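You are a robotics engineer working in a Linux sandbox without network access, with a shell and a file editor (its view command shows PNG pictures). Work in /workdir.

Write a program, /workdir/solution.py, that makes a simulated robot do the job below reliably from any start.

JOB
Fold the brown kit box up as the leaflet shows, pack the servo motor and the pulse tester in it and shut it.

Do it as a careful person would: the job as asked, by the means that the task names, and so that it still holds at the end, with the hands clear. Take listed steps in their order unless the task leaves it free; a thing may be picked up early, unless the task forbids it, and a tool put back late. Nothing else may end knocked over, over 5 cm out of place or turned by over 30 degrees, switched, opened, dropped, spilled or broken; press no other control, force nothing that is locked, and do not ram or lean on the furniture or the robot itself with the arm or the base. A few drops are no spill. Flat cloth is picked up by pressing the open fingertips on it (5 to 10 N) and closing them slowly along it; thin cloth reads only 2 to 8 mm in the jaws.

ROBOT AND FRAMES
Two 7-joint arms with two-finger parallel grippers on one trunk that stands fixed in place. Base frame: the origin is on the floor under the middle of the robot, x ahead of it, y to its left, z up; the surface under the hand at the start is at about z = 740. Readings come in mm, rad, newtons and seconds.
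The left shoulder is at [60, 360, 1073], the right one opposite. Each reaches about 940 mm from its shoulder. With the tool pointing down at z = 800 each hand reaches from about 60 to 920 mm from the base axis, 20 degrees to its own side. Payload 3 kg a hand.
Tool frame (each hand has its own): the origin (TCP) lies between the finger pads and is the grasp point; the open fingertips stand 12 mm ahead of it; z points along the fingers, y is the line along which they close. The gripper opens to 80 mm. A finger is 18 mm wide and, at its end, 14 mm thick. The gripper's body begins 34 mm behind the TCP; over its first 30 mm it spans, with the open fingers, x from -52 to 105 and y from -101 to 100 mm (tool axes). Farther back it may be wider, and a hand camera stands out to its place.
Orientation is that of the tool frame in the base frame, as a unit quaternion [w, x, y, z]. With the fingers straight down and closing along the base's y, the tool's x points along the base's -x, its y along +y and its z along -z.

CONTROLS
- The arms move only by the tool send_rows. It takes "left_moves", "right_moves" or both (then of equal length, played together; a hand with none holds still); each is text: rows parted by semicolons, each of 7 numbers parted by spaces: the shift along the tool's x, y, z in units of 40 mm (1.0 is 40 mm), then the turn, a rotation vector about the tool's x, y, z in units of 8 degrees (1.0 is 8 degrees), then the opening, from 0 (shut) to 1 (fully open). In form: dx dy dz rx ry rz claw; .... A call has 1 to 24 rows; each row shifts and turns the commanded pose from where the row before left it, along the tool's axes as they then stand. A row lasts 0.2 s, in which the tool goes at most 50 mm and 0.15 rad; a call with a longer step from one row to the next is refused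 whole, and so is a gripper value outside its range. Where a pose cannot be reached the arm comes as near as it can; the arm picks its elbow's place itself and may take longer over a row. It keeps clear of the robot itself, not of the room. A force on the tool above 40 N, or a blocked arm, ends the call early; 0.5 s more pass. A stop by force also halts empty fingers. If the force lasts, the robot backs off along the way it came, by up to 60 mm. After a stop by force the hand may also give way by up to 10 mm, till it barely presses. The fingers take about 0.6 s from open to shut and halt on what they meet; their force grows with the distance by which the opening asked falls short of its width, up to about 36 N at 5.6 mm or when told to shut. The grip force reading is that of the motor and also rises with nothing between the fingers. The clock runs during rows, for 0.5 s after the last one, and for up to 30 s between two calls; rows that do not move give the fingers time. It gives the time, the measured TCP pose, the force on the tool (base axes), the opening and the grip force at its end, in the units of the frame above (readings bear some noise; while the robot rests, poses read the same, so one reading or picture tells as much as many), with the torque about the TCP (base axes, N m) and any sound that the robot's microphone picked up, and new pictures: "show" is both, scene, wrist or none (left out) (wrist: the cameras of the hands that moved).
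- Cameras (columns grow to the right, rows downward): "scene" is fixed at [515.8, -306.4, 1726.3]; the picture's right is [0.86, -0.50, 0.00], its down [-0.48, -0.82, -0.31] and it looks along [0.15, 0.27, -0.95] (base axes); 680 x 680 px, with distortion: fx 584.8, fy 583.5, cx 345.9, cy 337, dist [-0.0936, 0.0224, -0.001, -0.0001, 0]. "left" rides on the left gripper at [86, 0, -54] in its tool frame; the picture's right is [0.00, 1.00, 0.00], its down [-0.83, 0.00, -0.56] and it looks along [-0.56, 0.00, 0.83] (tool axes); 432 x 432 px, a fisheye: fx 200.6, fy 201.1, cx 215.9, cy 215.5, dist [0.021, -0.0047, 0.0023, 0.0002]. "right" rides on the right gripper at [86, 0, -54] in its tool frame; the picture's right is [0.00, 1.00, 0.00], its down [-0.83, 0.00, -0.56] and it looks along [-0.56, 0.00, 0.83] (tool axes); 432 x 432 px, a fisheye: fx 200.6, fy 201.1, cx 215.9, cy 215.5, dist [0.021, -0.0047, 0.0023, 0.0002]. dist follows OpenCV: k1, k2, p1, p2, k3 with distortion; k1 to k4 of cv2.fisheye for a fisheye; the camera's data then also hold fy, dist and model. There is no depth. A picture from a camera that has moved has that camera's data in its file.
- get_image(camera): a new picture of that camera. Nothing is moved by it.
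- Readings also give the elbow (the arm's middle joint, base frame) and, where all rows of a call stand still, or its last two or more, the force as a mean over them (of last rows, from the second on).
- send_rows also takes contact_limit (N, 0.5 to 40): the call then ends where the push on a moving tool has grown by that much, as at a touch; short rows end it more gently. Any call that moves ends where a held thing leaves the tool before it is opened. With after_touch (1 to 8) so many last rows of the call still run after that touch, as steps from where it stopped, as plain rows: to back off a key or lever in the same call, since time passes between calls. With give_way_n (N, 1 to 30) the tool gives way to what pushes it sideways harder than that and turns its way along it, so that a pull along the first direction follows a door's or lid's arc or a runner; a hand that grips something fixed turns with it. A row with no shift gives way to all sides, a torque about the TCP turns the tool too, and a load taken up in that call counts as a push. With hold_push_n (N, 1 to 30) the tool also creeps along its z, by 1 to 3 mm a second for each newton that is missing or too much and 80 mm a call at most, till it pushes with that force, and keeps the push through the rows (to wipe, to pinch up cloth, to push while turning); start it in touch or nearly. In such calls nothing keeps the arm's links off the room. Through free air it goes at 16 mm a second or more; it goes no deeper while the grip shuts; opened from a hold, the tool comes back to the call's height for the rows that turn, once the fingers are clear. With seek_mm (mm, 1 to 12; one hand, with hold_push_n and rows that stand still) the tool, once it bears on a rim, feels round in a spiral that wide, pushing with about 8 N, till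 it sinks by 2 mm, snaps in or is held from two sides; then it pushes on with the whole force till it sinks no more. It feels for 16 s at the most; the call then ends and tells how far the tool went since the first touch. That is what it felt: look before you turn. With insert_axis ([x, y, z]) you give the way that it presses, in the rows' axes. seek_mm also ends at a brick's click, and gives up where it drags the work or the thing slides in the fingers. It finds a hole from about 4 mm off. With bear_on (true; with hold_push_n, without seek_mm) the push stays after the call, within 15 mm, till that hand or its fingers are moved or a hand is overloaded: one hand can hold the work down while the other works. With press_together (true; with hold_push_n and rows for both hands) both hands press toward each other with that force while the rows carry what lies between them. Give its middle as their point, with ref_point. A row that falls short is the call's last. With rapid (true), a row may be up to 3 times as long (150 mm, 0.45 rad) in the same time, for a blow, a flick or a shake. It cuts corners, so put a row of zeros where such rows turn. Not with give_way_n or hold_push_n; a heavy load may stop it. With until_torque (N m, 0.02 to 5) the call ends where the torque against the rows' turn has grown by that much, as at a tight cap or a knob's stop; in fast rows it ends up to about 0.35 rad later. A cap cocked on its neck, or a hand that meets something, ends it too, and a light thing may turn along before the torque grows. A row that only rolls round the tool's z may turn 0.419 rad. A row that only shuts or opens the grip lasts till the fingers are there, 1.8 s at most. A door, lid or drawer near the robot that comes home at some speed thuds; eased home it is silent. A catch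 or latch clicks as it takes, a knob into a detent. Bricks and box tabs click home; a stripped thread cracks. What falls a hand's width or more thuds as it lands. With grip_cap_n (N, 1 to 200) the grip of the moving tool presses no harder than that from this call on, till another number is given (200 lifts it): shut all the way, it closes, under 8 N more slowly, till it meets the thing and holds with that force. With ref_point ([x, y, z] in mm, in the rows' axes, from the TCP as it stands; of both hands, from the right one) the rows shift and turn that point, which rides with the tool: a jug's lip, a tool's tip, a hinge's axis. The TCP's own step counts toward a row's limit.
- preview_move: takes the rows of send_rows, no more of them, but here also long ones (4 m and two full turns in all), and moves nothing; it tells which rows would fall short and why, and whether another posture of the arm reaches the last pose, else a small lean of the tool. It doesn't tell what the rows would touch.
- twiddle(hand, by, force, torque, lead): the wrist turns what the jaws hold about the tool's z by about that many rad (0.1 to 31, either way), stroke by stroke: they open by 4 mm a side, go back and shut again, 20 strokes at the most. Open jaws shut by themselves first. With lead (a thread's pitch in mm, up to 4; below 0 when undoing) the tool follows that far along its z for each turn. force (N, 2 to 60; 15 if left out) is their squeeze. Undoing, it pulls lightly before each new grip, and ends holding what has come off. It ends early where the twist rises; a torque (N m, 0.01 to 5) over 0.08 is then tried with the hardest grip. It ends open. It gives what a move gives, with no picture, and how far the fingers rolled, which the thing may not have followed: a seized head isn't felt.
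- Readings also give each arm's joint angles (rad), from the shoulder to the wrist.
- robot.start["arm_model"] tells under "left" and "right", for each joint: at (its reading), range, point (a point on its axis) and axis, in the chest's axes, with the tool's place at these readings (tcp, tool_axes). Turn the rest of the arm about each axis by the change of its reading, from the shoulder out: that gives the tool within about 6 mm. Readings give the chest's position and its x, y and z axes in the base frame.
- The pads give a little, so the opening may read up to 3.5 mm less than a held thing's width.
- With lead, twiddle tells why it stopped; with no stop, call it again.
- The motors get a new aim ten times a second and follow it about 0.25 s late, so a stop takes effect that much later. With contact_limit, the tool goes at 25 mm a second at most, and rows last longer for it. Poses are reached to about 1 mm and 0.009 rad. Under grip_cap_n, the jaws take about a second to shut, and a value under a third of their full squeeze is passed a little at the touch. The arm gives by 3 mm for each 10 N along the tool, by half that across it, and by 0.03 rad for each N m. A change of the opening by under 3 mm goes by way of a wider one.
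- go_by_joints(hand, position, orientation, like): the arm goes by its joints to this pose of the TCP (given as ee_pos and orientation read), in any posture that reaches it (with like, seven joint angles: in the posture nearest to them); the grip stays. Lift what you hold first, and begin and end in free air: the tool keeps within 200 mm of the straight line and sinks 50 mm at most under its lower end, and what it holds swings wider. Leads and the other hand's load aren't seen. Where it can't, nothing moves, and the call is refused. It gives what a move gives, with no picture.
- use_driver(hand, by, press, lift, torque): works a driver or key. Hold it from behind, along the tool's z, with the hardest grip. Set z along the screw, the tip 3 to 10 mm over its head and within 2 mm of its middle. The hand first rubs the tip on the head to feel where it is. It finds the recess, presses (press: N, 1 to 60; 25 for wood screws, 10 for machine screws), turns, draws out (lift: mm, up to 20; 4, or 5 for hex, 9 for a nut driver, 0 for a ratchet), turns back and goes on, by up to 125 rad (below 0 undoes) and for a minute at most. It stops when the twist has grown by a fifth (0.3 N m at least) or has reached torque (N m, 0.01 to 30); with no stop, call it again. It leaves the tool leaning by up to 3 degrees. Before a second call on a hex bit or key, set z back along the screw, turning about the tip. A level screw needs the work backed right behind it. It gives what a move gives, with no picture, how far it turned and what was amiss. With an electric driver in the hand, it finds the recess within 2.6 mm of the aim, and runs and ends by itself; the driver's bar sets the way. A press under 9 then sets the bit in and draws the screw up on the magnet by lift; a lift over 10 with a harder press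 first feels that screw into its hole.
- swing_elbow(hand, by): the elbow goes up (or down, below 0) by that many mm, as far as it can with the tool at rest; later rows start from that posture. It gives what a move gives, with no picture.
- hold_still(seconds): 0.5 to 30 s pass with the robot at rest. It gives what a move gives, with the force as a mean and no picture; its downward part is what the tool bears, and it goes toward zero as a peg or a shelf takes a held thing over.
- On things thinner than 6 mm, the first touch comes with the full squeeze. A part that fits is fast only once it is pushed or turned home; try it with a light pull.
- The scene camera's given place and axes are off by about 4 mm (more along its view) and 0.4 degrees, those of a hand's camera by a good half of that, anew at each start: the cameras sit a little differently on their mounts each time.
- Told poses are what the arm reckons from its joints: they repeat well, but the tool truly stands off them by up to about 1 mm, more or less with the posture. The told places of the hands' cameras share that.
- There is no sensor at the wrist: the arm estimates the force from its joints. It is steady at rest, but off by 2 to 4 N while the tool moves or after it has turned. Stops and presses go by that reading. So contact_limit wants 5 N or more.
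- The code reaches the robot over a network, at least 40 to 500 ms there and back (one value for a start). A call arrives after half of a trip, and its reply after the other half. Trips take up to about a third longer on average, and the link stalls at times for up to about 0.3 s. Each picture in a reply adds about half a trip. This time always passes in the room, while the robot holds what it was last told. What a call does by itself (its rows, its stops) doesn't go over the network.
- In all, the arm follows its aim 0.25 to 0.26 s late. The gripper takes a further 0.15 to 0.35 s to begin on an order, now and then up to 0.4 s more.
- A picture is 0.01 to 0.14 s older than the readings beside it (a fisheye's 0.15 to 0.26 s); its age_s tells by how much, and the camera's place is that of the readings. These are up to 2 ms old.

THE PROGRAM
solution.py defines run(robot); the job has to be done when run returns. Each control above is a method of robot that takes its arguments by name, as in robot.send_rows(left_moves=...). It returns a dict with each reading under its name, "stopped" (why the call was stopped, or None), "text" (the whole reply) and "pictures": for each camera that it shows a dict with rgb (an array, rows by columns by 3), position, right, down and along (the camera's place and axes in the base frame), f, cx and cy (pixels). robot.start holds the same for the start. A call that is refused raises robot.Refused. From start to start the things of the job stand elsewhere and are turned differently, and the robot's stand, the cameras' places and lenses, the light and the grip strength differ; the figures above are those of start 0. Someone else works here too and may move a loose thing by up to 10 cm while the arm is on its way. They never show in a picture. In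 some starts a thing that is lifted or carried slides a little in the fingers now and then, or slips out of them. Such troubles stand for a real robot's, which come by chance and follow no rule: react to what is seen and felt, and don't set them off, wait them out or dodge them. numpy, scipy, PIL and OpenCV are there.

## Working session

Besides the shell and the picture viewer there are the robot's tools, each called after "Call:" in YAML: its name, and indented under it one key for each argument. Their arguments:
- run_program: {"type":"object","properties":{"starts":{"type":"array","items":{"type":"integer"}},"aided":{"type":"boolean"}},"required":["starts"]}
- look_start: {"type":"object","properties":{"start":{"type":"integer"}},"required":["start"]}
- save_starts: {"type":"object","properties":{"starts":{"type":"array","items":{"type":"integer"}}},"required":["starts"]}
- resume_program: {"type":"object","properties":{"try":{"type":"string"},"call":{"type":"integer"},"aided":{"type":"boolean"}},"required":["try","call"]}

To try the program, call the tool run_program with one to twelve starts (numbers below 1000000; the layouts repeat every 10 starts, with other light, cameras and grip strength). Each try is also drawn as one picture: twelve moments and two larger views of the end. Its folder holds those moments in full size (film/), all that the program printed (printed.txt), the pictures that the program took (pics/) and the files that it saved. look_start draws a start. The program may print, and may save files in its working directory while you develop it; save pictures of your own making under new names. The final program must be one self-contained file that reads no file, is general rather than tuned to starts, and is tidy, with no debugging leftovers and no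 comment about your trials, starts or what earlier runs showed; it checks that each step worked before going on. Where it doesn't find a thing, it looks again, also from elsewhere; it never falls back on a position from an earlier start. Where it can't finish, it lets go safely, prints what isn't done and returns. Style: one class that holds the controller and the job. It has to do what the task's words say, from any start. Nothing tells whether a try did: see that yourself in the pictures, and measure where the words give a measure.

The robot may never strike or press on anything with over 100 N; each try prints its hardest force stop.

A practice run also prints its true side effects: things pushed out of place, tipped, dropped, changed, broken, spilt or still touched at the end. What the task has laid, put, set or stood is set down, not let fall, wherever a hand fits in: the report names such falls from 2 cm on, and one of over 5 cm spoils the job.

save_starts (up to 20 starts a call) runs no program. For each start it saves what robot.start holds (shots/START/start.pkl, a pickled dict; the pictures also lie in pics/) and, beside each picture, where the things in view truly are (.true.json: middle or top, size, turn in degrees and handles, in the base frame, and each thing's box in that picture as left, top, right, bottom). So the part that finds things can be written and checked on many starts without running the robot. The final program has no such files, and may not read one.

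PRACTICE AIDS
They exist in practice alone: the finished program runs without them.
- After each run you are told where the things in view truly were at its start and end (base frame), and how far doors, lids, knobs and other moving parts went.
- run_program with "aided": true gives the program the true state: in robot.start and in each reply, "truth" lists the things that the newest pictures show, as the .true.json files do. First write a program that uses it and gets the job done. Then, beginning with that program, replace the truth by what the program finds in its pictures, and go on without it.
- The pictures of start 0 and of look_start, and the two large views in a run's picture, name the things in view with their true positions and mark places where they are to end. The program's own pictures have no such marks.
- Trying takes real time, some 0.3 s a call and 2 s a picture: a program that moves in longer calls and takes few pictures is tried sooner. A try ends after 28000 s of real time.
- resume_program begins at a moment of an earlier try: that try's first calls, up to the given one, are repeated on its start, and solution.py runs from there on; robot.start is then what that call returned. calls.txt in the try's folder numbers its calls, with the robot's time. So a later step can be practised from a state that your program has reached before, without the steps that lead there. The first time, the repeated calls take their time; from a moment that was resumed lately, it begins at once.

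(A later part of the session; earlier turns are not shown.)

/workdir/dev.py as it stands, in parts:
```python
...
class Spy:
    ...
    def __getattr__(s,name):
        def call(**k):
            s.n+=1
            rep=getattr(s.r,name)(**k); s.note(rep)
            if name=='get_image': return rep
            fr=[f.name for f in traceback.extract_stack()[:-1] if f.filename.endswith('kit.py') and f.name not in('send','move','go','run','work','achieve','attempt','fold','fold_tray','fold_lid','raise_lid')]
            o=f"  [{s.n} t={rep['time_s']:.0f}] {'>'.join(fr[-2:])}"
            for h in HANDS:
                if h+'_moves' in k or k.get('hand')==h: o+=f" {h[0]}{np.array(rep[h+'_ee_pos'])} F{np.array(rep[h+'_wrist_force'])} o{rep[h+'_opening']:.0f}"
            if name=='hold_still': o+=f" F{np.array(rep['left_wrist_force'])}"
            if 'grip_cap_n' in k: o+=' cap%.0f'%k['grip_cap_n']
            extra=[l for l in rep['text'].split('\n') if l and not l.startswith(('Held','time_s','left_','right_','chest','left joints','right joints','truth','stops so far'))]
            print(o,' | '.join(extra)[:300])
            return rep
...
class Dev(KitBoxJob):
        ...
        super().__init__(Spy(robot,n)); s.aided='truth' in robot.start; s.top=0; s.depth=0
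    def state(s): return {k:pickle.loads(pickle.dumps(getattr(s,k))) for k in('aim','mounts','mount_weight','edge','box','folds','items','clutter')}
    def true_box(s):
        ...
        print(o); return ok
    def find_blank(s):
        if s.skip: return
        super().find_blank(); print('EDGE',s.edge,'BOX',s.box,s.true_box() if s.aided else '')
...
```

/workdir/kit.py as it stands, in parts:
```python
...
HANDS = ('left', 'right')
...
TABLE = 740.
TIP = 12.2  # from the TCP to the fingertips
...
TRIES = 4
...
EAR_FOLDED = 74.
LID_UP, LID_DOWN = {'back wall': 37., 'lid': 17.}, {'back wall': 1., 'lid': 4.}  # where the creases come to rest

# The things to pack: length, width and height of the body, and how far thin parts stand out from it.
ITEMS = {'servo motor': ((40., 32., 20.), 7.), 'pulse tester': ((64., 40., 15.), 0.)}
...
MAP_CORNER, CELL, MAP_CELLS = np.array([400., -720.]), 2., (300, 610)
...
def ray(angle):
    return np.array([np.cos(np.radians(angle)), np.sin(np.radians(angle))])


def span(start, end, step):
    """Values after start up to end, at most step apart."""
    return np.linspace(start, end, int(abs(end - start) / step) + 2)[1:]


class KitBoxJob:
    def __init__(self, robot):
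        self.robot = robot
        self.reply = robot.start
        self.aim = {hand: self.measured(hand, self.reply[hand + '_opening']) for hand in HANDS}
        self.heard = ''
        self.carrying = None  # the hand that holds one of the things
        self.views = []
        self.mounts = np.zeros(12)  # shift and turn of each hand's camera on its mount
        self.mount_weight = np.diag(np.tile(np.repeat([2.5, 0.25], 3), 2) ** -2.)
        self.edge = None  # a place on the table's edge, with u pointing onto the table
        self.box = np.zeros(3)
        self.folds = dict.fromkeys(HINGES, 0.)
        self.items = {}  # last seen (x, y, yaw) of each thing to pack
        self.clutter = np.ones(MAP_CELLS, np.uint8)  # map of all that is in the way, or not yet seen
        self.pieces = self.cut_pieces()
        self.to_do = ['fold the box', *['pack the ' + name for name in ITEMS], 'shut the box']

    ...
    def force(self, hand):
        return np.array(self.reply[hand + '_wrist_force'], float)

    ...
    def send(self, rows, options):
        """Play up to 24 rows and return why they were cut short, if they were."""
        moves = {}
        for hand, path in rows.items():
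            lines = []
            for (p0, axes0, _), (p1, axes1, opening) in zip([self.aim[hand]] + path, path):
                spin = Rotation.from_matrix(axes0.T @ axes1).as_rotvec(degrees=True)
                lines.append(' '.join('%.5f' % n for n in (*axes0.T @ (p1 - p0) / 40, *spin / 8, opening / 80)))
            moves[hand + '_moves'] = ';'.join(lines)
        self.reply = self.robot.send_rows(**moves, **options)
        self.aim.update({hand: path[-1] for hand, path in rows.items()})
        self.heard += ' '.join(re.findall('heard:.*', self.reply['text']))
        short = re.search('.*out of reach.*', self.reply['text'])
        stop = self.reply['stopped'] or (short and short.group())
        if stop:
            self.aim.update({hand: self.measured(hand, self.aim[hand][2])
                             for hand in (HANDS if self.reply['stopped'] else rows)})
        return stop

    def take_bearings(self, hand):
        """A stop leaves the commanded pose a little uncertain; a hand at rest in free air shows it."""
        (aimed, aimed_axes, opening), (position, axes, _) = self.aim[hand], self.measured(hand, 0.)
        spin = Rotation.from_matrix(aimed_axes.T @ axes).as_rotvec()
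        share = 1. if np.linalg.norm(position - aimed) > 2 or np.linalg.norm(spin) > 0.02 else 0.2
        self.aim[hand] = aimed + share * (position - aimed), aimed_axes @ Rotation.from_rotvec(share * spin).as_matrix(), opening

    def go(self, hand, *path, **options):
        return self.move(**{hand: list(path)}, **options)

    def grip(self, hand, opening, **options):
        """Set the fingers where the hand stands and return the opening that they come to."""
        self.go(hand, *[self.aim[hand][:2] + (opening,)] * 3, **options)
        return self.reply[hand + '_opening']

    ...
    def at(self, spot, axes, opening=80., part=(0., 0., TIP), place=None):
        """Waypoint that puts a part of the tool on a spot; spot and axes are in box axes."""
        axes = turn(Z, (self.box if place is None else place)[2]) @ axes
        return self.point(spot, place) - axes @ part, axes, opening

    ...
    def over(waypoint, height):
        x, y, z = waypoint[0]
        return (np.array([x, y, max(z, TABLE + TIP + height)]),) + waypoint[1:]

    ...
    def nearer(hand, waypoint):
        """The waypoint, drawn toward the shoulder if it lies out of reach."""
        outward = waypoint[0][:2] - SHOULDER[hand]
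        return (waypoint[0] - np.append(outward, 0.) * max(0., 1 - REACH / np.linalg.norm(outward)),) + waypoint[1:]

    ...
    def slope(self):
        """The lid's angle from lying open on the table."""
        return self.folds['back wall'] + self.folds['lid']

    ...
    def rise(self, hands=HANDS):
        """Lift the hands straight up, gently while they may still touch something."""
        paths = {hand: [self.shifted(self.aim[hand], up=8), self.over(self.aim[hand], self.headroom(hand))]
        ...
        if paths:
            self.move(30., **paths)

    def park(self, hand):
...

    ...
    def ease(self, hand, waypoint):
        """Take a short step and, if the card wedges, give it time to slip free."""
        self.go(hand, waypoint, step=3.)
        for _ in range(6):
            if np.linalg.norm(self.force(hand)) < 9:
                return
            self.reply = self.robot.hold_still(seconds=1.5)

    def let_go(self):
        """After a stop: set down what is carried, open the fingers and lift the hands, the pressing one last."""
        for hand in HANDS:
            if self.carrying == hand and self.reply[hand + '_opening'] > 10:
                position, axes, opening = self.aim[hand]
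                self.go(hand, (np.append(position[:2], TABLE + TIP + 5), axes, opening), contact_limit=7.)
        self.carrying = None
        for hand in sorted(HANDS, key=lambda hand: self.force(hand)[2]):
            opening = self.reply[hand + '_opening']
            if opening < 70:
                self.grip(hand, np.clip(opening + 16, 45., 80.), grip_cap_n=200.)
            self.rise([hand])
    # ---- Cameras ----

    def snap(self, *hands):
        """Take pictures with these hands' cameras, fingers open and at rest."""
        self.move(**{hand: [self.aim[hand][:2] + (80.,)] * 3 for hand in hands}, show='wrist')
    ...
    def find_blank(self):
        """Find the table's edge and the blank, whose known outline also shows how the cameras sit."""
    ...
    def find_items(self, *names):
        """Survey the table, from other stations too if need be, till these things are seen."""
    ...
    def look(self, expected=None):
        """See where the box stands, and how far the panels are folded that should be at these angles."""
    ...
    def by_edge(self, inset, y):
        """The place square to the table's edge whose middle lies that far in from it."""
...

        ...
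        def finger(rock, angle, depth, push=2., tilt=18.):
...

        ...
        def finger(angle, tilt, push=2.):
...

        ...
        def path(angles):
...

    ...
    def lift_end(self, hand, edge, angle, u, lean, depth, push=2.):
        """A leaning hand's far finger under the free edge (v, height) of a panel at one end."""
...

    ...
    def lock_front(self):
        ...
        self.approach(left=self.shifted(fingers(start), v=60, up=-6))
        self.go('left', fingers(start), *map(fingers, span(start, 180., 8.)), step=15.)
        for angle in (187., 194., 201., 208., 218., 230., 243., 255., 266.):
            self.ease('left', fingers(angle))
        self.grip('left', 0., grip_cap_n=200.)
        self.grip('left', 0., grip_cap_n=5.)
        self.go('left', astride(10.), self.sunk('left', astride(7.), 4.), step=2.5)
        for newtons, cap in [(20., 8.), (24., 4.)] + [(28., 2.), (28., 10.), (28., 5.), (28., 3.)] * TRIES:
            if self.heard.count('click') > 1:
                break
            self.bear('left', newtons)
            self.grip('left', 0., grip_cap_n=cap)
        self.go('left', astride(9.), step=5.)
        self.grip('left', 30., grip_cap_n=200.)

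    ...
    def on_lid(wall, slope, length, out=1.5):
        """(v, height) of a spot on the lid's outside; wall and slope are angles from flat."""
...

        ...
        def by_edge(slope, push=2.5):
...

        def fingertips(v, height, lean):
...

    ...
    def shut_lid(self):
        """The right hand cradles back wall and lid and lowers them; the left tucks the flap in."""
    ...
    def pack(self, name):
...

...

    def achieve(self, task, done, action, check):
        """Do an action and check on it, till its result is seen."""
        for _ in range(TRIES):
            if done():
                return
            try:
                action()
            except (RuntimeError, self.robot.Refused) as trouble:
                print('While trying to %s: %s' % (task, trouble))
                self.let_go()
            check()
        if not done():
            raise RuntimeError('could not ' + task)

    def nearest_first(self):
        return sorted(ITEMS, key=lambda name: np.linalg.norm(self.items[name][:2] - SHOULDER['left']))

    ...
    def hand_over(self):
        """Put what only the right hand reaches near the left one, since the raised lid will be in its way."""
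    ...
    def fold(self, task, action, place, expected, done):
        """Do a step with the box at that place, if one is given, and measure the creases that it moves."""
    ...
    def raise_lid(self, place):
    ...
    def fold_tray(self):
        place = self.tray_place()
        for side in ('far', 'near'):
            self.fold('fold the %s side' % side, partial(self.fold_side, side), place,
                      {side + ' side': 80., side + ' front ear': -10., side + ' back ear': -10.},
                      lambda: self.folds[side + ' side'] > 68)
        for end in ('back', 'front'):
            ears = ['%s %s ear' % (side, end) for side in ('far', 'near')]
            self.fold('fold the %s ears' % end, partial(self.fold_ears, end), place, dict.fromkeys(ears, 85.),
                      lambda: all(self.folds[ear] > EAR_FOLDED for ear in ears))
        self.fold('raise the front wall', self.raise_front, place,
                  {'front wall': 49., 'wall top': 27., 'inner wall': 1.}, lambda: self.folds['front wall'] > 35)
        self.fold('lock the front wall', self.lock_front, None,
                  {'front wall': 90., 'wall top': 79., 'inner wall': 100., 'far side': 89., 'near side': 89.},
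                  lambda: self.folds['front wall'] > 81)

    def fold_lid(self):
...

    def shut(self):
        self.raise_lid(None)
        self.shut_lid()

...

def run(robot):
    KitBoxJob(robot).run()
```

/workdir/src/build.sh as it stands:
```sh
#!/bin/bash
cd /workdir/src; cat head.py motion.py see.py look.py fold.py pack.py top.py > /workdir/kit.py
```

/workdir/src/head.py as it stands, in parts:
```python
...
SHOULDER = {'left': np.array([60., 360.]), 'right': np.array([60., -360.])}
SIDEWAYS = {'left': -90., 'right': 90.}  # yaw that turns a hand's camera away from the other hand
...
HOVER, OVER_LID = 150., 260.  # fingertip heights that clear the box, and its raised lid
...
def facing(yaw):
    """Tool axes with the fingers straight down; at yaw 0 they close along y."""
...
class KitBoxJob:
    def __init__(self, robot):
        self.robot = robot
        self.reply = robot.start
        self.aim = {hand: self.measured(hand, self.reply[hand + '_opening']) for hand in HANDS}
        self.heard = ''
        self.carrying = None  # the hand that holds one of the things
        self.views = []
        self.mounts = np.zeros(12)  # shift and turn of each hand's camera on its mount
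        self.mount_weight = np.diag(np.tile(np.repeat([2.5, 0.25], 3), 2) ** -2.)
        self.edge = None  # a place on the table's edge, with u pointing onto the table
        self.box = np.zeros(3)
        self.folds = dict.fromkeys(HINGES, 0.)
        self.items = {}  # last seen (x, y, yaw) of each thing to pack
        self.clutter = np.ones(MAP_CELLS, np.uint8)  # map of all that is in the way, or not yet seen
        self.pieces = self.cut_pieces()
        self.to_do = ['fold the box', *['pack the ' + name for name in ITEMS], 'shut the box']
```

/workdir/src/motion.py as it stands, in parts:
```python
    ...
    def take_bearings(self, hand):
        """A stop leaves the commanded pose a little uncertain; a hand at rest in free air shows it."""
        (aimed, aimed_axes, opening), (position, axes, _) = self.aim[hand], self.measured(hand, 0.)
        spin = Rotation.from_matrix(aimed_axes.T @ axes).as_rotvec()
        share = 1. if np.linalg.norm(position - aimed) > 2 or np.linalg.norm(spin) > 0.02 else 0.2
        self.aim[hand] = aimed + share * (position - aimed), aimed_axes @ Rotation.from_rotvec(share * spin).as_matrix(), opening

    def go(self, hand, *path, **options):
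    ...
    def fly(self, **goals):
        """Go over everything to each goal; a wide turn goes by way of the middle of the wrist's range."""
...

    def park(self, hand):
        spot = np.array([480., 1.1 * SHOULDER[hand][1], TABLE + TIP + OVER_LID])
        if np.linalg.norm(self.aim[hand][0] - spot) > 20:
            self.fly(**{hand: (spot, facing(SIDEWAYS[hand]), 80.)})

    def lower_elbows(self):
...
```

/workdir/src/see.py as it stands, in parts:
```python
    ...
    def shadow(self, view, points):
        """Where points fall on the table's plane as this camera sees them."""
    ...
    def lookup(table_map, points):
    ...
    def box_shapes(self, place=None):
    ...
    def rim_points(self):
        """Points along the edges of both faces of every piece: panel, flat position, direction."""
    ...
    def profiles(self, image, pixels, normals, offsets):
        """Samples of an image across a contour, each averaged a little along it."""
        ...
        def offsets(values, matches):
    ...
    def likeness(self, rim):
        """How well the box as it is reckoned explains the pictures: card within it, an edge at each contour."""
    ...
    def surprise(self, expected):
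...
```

View /workdir/runs/040_start26/film.png

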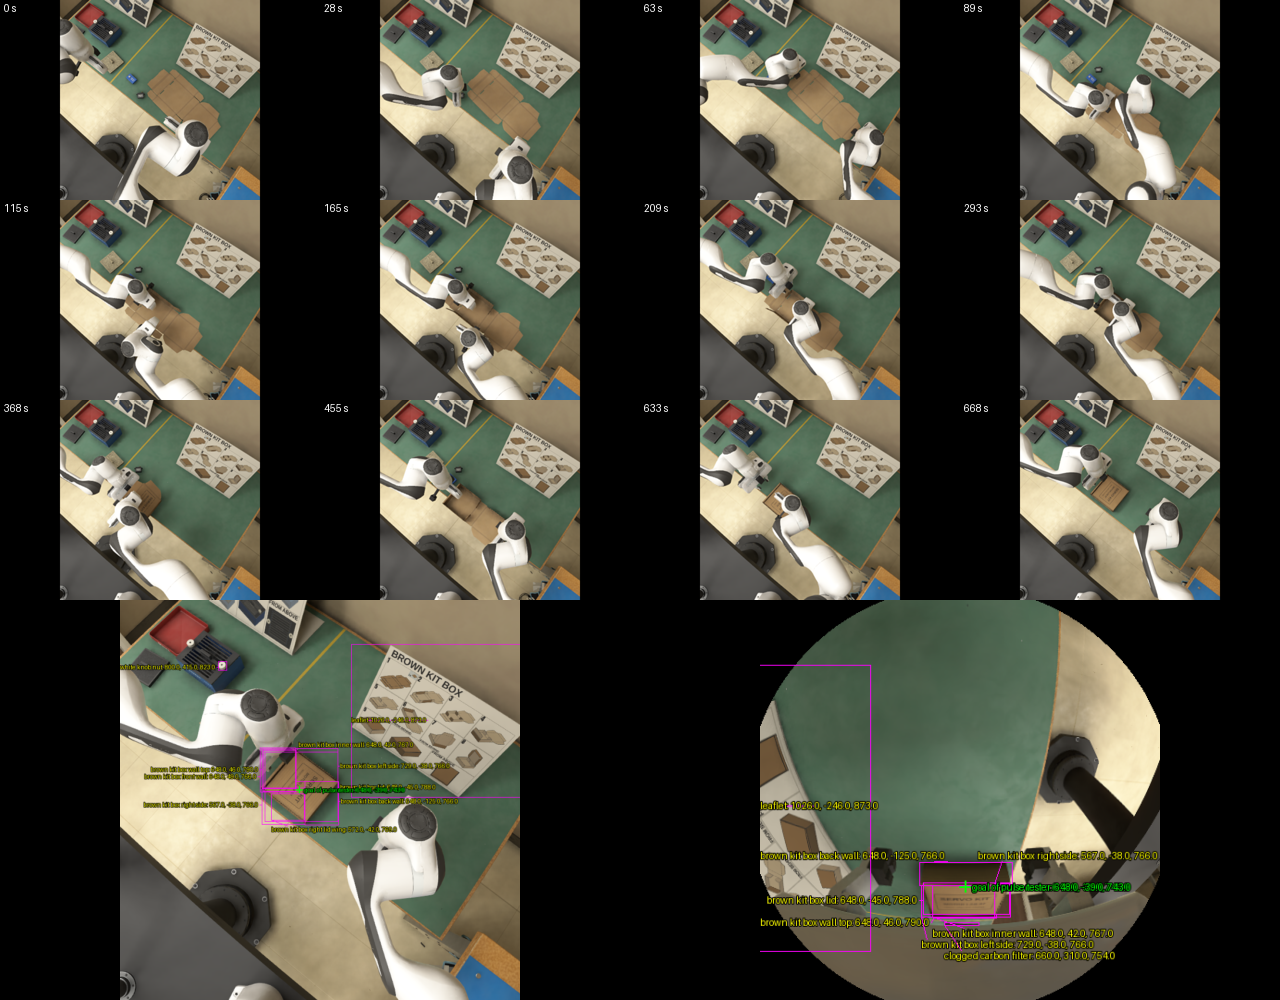

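```bash
cd /workdir; python3 - <<'E'
def sub(p,a,b,n=1):
    s=open(p).read(); assert s.count(a)>=1,(p,a); open(p,'w').write(s.replace(a,b))
sub('src/head.py',"        self.heard = ''\n","        self.clicks = 0  # heard from the tabs so far\n")
sub('src/head.py',"""LID_UP, LID_DOWN = {'back wall': 37., 'lid': 17.}, {'back wall': 1., 'lid': 4.}  # where the creases come to rest
""","""# Angles at which the lid's creases come to rest.
LID_UP = {'back wall': 37., 'lid': 17.}
LID_DOWN = {'back wall': 1., 'lid': 4.}
LID_SHUT = {'back wall': 88., 'lid': 92., 'flap': 86.}
""")
sub('src/motion.py',"""        self.heard += ' '.join(re.findall('heard:.*', self.reply['text']))
""","""        self.listen()
""")
sub('src/motion.py',"""    def take_bearings(self""","""    def listen(self):
        self.clicks += ' '.join(re.findall('heard:.*', self.reply['text'])).count('click')

    def take_bearings(self""")
sub('src/motion.py',"""            self.reply = self.robot.hold_still(seconds=1.5)
""","""            self.reply = self.robot.hold_still(seconds=1.5)
            self.listen()
""")
s=open('src/motion.py').read()
old=s[s.index("    def let_go(self):"):]
new='''    def let_go(self):
        """After a stop: set down what is carried, open the fingers and lift the hands, the pressing one last."""
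        hand, self.carrying = self.carrying, None
        if hand and self.reply[hand + '_opening'] > 10:
            position, axes, opening = self.aim[hand]
            with suppress(*self.troubles):
                self.go(hand, (np.append(position[:2], TABLE + TIP + 5), axes, opening), contact_limit=7.)
        for hand in sorted(HANDS, key=lambda hand: self.force(hand)[2]):
            opening = self.reply[hand + '_opening']
            if opening < 70:
                with suppress(*self.troubles):
                    self.grip(hand, np.clip(opening + 16, 45., 80.), grip_cap_n=200.)
            with suppress(*self.troubles):
                self.rise([hand])

'''
open('src/motion.py','w').write(s.replace(old,new))
sub('src/head.py',"        self.reply = robot.start\n","        self.troubles = RuntimeError, robot.Refused\n        self.reply = robot.start\n")
sub('src/fold.py',"        self.heard = ''\n","        locked = self.clicks + 2\n")
sub('src/fold.py',"if self.heard.count('click') > 1:","if self.clicks >= locked:")
sub('src/top.py',"lambda: self.folds['front wall'] > 81)","lambda: self.folds['front wall'] > 81 and self.clicks >= 2)")
s=open('src/top.py').read()
old=s[s.index("    def achieve("):s.index("    def nearest_first")]
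new='''    def gets_through(self, task, action):
        """Do an action; if it is stopped, say so, let go and return False."""
        try:
            action()
        except self.troubles as trouble:
            print('While trying to %s: %s' % (task, trouble))
            self.let_go()
            return False
        return True

    def achieve(self, task, done, action, check):
        """Do an action and check on it, till its result is seen."""
        for _ in range(TRIES):
            if done():
                return
            self.gets_through(task, action)
            if not self.gets_through(task, check):
                check()
        if not done():
            raise RuntimeError('could not ' + task)

'''
s=s.replace(old,new)
old=s[s.index("    def shut(self):"):s.index("def run(robot)")]
new='''    def shut_box(self):
        def action():
            self.raise_lid(None)
            self.shut_lid()

        self.fold('shut the box', action, None, LID_SHUT, lambda: self.slope() > 173 and self.folds['flap'] > 70)

    def work(self):
        self.find_blank()
        self.fold_tray()
        self.hand_over()
        self.fold_lid()
        self.to_do.remove('fold the box')
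        self.find_items(*ITEMS)
        for name in self.nearest_first():
            self.achieve('pack the ' + name, partial(self.is_packed, name), partial(self.pack, name),
                         partial(self.look_for, name))
            self.to_do.remove('pack the ' + name)
        self.shut_box()
        goal = self.by_edge(108., self.box[1])
        with suppress(RuntimeError):
            self.achieve('push the box onto the table', partial(self.stands_at, goal, 20., 60., 20.),
                         partial(self.push_onto_table, goal), partial(self.look, LID_SHUT))
        self.shut_box()
        self.to_do.remove('shut the box')
        for hand in HANDS:
            self.park(hand)

    def run(self):
        try:
            self.work()
        except self.troubles as trouble:
            print('Stopped: %s.' % trouble)
            self.let_go()
        print('Not done: %s.' % ', '.join(self.to_do) if self.to_do else 'The box is folded, packed and shut.')


'''
s=s.replace(old,new); open('src/top.py','w').write(s)
E
src/build.sh; awk 'length>120{print FILENAME": "FNR": "length}' src/*.py; python3 -m pyflakes kit.py 2>&1 | head; python3 - <<'E'
import re
s=open('/workdir/kit.py').read()
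for n in re.findall(r'def (\w+)',s)+re.findall(r'^([A-Z_]+)\b',s,re.M):
    if len(re.findall(r'\b'+n+r'\b',s))<2: print('unused',n)
E
```

```text
src/fold.py: 187: 123
src/fold.py: 199: 121
src/fold.py: 251: 126
src/fold.py: 283: 123
src/look.py: 4: 123
src/look.py: 53: 122
src/motion.py: 64: 129
src/pack.py: 30: 123
src/pack.py: 55: 122
src/pack.py: 96: 121
src/see.py: 93: 121
src/see.py: 317: 123
src/see.py: 336: 128
src/see.py: 344: 121
src/see.py: 389: 126
src/top.py: 44: 122
python3.13: No module named pyflakes
unused __init__
```

```bash
cd /workdir; python3 - <<'E'
def sub(p,a,b,n=1):
    s=open(p).read(); assert s.count(a)==1,(p,a); open(p,'w').write(s.replace(a,b))
s=open('src/top.py').read()
old=s[s.index("    def shut_box(self):"):s.index("def run(robot)")]
new='''    def fold_box(self):
        self.find_blank()
        self.fold_tray()
        self.hand_over()
        self.fold_lid()

    def pack_box(self):
        self.find_items(*ITEMS)
        for name in self.nearest_first():
            self.achieve('pack the ' + name, partial(self.is_packed, name), partial(self.pack, name),
                         partial(self.look_for, name))

    def shut_box(self):
        def action():
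            self.raise_lid(None)
            self.shut_lid()

        self.fold('shut the box', action, None, LID_SHUT, lambda: self.slope() > 173 and self.folds['flap'] > 70)

    def stow_box(self):
        goal = self.by_edge(108., self.box[1])
        self.achieve('push the box onto the table', partial(self.stands_at, goal, 20., 60., 20.),
                     partial(self.push_onto_table, goal), partial(self.look, LID_SHUT))

    def run(self):
        steps = [('fold the box', self.fold_box), ('pack the ' + ' and the '.join(ITEMS), self.pack_box),
                 ('shut the box', self.shut_box), ('push it onto the table', self.stow_box),
                 ('see that it has stayed shut', self.shut_box), ('move the hands clear', partial(self.park, *HANDS))]
        while steps and self.gets_through(*steps[0]):
            del steps[0]
        print('Not done: %s.' % ', '.join(task for task, _ in steps) if steps else 'The box is folded, packed and shut.')


'''
s=s.replace(old,new); s=s.replace("except self.troubles as trouble:","except Exception as trouble:"); open('src/top.py','w').write(s)
sub('src/head.py',"        self.troubles = RuntimeError, robot.Refused\n","")
sub('src/head.py',"        self.to_do = ['fold the box', *['pack the ' + name for name in ITEMS], 'shut the box']\n","")
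s=open('src/motion.py').read(); s=s.replace("suppress(*self.troubles)","suppress(RuntimeError, self.robot.Refused)"); open('src/motion.py','w').write(s)
sub('src/motion.py','''    def park(self, hand):
        spot = np.array([480., 1.1 * SHOULDER[hand][1], TABLE + TIP + OVER_LID])
        if np.linalg.norm(self.aim[hand][0] - spot) > 20:
            self.fly(**{hand: (spot, facing(SIDEWAYS[hand]), 80.)})
''','''    def park(self, *hands):
        for hand in hands:
            spot = np.array([480., 1.1 * SHOULDER[hand][1], TABLE + TIP + OVER_LID])
            if np.linalg.norm(self.aim[hand][0] - spot) > 20:
                self.fly(**{hand: (spot, facing(SIDEWAYS[hand]), 80.)})
''')
sub('src/motion.py','''        self.aim[hand] = aimed + share * (position - aimed), aimed_axes @ Rotation.from_rotvec(share * spin).as_matrix(), opening
''','''        axes = aimed_axes @ Rotation.from_rotvec(share * spin).as_matrix()
        self.aim[hand] = aimed + share * (position - aimed), axes, opening
''')
E
src/build.sh; awk 'length>120{print FILENAME": "FNR": "$0}' src/*.py
```

```text
src/fold.py: 187:             return self.lift_end('left', crease + length * ray(slope) + 1.5 * ray(slope - 90), slope, -58., 25., 15., push)
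src/fold.py: 199:             crease = np.array([np.interp(angle, [100., 190.], [83., 79.5]), np.interp(angle, [100., 190.], [55., 49.5])])
src/fold.py: 251:             return fingertips(*self.on_lid(wall, slope, length), np.interp(slope, [0., 40., 80., 135.], [25., 42., 42., 25.]))
src/fold.py: 283:         self.go('right', finger(0., -6.), *map(finger, [0., *span(0., 100., 9.), *span(100., 45., 9.)]), finger(45., -20.))
src/look.py: 4:         self.fly(**{hand: (np.append(spot, TABLE + TIP + OVER_LID), facing(0), 80.) for hand, spot in zip(HANDS, station)})
src/look.py: 53:                 readings.append((self.likeness(self.rim_points()) - self.surprise(expected), share, self.box, self.folds))
src/pack.py: 30:         self.fly(**{hand: self.nearer(hand, self.at((0., 0., 105.), axes, part=(-35., 0., TIP), place=(*before[:2], 0.)))})
src/pack.py: 55:         heading = min(np.linspace(max(bearing - 25, -40.), bearing + 25, 11), key=lambda a: np.ptp(corners @ ray(a + 90)))
src/pack.py: 96:             path.append(self.over((position, axes, 0.), np.interp(self.lookup(room, position), [85., 130.], [72., 40.])))
src/see.py: 93:             for column in np.flatnonzero(np.abs(MAP_CORNER[1] + 8 * np.arange(150) - view['lens']['position'][1]) < 260):
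src/see.py: 317:             slopes = np.transpose([(offsets(state + 0.01 * unit, matches) - errors) / 0.01 for unit in np.eye(len(state))])
src/see.py: 336:         rings = [np.linspace(shape, np.roll(shape, -1, axis=0), 4, False, axis=1).reshape(-1, 3) for shape in self.box_shapes()]
src/see.py: 344:                 light, red = (self.profiles(view[key], pixels, normals, np.arange(-1.5, 2.)) for key in ('light', 'red'))
src/see.py: 389:                 scores = sum(self.lookup(card, self.shadow(view, placed)).sum(axis=1) for view, card in zip(self.views, maps))
src/top.py: 44:         self.achieve('bring the box to the edge', partial(self.stands_at, goal), partial(self.shift_box, goal), self.look)
src/top.py: 122:         print('Not done: %s.' % ', '.join(task for task, _ in steps) if steps else 'The box is folded, packed and shut.')
```

```bash
cd /workdir; python3 - <<'E'
def sub(p,a,b,n=1):
    s=open(p).read(); assert s.count(a)==1,(p,a); open(p,'w').write(s.replace(a,b))
sub('src/fold.py',"""            return self.lift_end('left', crease + length * ray(slope) + 1.5 * ray(slope - 90), slope, -58., 25., 15., push)
""","""            edge = crease + length * ray(slope) + 1.5 * ray(slope - 90)
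            return self.lift_end('left', edge, slope, -58., 25., 15., push)
""")
sub('src/fold.py',"""            crease = np.array([np.interp(angle, [100., 190.], [83., 79.5]), np.interp(angle, [100., 190.], [55., 49.5])])
""","""            crease = np.array([np.interp(angle, [100., 190.], ends) for ends in ([83., 79.5], [55., 49.5])])
""")
sub('src/fold.py',"""            return fingertips(*self.on_lid(wall, slope, length), np.interp(slope, [0., 40., 80., 135.], [25., 42., 42., 25.]))
""","""            lean = np.interp(slope, [0., 40., 80., 135.], [25., 42., 42., 25.])
            return fingertips(*self.on_lid(wall, slope, length), lean)
""")
sub('src/fold.py',"""        self.go('right', finger(0., -6.), *map(finger, [0., *span(0., 100., 9.), *span(100., 45., 9.)]), finger(45., -20.))
""","""        sweep = map(finger, [0., *span(0., 100., 9.), *span(100., 45., 9.)])
        self.go('right', finger(0., -6.), *sweep, finger(45., -20.))
""")
sub('src/look.py',"""        self.fly(**{hand: (np.append(spot, TABLE + TIP + OVER_LID), facing(0), 80.) for hand, spot in zip(HANDS, station)})
""","""        self.fly(**{hand: (np.append(spot, TABLE + TIP + OVER_LID), facing(0), 80.)
                    for hand, spot in zip(HANDS, station)})
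""")
sub('src/look.py',"""                readings.append((self.likeness(self.rim_points()) - self.surprise(expected), share, self.box, self.folds))
""","""                merit = self.likeness(self.rim_points()) - self.surprise(expected)
                readings.append((merit, share, self.box, self.folds))
""")
sub('src/pack.py',"""        self.fly(**{hand: self.nearer(hand, self.at((0., 0., 105.), axes, part=(-35., 0., TIP), place=(*before[:2], 0.)))})
""","""        viewpoint = self.at((0., 0., 105.), axes, part=(-35., 0., TIP), place=(*before[:2], 0.))
        self.fly(**{hand: self.nearer(hand, viewpoint)})
""")
sub('src/pack.py',"""        heading = min(np.linspace(max(bearing - 25, -40.), bearing + 25, 11), key=lambda a: np.ptp(corners @ ray(a + 90)))
""","""        headings = np.linspace(max(bearing - 25, -40.), bearing + 25, 11)
        heading = min(headings, key=lambda angle: np.ptp(corners @ ray(angle + 90)))
""")
sub('src/pack.py',"""            path.append(self.over((position, axes, 0.), np.interp(self.lookup(room, position), [85., 130.], [72., 40.])))
""","""            height = np.interp(self.lookup(room, position), [85., 130.], [72., 40.])
            path.append(self.over((position, axes, 0.), height))
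""")
sub('src/see.py',"""            for column in np.flatnonzero(np.abs(MAP_CORNER[1] + 8 * np.arange(150) - view['lens']['position'][1]) < 260):
""","""            aside = MAP_CORNER[1] + 8 * np.arange(150) - view['lens']['position'][1]
            for column in np.flatnonzero(np.abs(aside) < 260):
""")
sub('src/see.py',"""            slopes = np.transpose([(offsets(state + 0.01 * unit, matches) - errors) / 0.01 for unit in np.eye(len(state))])
""","""            slopes = np.transpose([offsets(state + 0.01 * unit, matches) - errors for unit in np.eye(len(state))]) / 0.01
""")
sub('src/see.py',"""        rings = [np.linspace(shape, np.roll(shape, -1, axis=0), 4, False, axis=1).reshape(-1, 3) for shape in self.box_shapes()]
""","""        rings = [np.linspace(shape, np.roll(shape, -1, axis=0), 4, False, axis=1).reshape(-1, 3)
                 for shape in self.box_shapes()]
""")
sub('src/see.py',"""                light, red = (self.profiles(view[key], pixels, normals, np.arange(-1.5, 2.)) for key in ('light', 'red'))
""","""                offsets = np.arange(-1.5, 2.)
                light, red = (self.profiles(view[key], pixels, normals, offsets) for key in ('light', 'red'))
""")
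sub('src/see.py',"""                scores = sum(self.lookup(card, self.shadow(view, placed)).sum(axis=1) for view, card in zip(self.views, maps))
""","""                scores = sum(self.lookup(card, self.shadow(view, placed)).sum(axis=1)
                             for view, card in zip(self.views, maps))
""")
sub('src/top.py',"""        self.achieve('bring the box to the edge', partial(self.stands_at, goal), partial(self.shift_box, goal), self.look)
""","""        self.achieve('bring the box to the edge', partial(self.stands_at, goal), partial(self.shift_box, goal),
                     self.look)
""")
sub('src/top.py',"""        print('Not done: %s.' % ', '.join(task for task, _ in steps) if steps else 'The box is folded, packed and shut.')
""","""        left_over = ', '.join(task for task, _ in steps)
        print('Not done: %s.' % left_over if steps else 'The box is folded, packed and shut.')
""")
s=open('src/look.py').read()
if not s.endswith('\n\n'): open('src/look.py','w').write(s+'\n')
s=open('src/see.py').read()
if not s.endswith('\n\n'): open('src/see.py','w').write(s+'\n')
s=open('src/pack.py').read()
open('src/pack.py','w').write(s)
sub('dev.py',"""    def find_blank(s):""","""    def gets_through(s,task,action):
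        def act():
            try: action()
            except (RuntimeError,s.robot.Refused): raise
            except Exception: print('BUG'); traceback.print_exc(file=sys.stdout); raise
        return super().gets_through(task,act)
    def find_blank(s):""")
sub('dev.py',"('aim','mounts',","('aim','clicks','mounts',")
sub('dev.py',"'fold_lid','raise_lid')","'fold_lid','raise_lid','gets_through','fold_box','pack_box','shut_box','stow_box','action')")
E
src/build.sh; awk 'length>120{print FILENAME": "FNR": "$0}' src/*.py; grep -n -B2 -A1 '# ----' kit.py | grep -v '^--' | cut -c1-80 | head -60; python3 -c "import kit"; cat lg2.sh
```

```text
src/see.py: 318:             slopes = np.transpose([offsets(state + 0.01 * unit, matches) - errors for unit in np.eye(len(state))]) / 0.01
110-        self.pieces = self.cut_pieces()
111-
112:    # ---- Moving ----
113-
302-                self.rise([hand])
303-
304:    # ---- Cameras ----
305-
386-        return np.clip(np.min(signs, axis=0), -1., 1.)
387-
388:    # ---- The table ----
389-
423-        return CELL * np.minimum(cv2.distanceTransform(1 - occupied, cv2.DIS
424-
425:    # ---- The things to pack ----
426-
490-        return ground[ring].sum() > 0.6 * self.from_above(view, 1.)[ring].su
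491-
492:    # ---- The box ----
493-
699-        self.box = best
700-
701:    # ---- Looking ----
702-
773-        raise RuntimeError('the box is nowhere to be seen')
774-
775:    # ---- Sliding the box ----
776-
848-        self.box = goal
849-
850:    # ---- Folding ----
851-
1099-
1100-
1101:    # ---- Packing ----
1102-
1250-            self.find_items(name)
1251-
1252:    # ---- The job ----
1253-
#!/bin/bash
# only troubles, big errors, clicks
for d in /workdir/runs/$1_start${2:-*}; do echo "##### $d"; awk '
/^=== step/ {step=$3; next}
/^ERR/ { l=$0; gsub(/[\[\]]/," ",l); n=split(l,a," "); big=(a[2]>2.4||a[2]<-2.4||a[3]>2.4||a[3]<-2.4||a[4]>1.2||a[4]<-1.2); for(i=5;i<=n;i++){ if(a[i]!~/\?$/ && a[i]!~/^(wt|iw|ffe|nfe|fbe|nbe)/ && a[i]!~/:[-+][0-5]$/) big=1}; if(big) print "s" step, $0; next}
/While trying.*stopped in/ {next}
/lock_front.*held thing/ {next}
/While trying|stopped|heard|reach|Stopped|Traceback|Error|  File|^The box|^ITEM.*False/ {print "s" step, $0}' $d/log.txt | sed -E 's/\(the readings are.*//; s/; the commanded pose.*//; s/the force on the tool passed its limit/FORCE/' | grep -av 'changed by as much' | cut -c1-${3:-190}; done
```

```bash
cd /workdir; python3 - <<'E'
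def sub(p,a,b,n=1):
    s=open(p).read(); assert s.count(a)==1,(p,a); open(p,'w').write(s.replace(a,b))
sub('src/see.py',"""            slopes = np.transpose([offsets(state + 0.01 * unit, matches) - errors for unit in np.eye(len(state))]) / 0.01
""","""            slopes = np.transpose([offsets(nudged, matches) - errors for nudged in state + 0.01 * np.eye(len(state))])
            slopes /= 0.01
""")
s=open('src/pack.py').read(); open('src/pack.py','w').write(s.lstrip('\n'))
s=open('src/fold.py').read(); open('src/fold.py','w').write(s.rstrip('\n')+'\n\n')
E
sed -i 's/While trying|stopped|heard/While trying|BUG|^Not done|stopped|heard/' lg2.sh
src/build.sh; python3 -c "import kit"; grep -n -B3 '# ---- Packing' kit.py; python3 tv5.py s 'runs/040_start21' 2>&1 | tail -5; cat solution.py
```

```text
1098-        self.go('right', self.shifted(cradle(-2.), v=-8, up=8), self.shifted(cradle(-2.), v=-40, up=70),
1099-                self.shifted(cradle(-2.), v=-220, up=120), step=20.)
1100-
1101:    # ---- Packing ----
0 cases
import sys; sys.path.insert(0,'/workdir')
import dev
def run(robot): dev.play(robot,use_truth=False)
```

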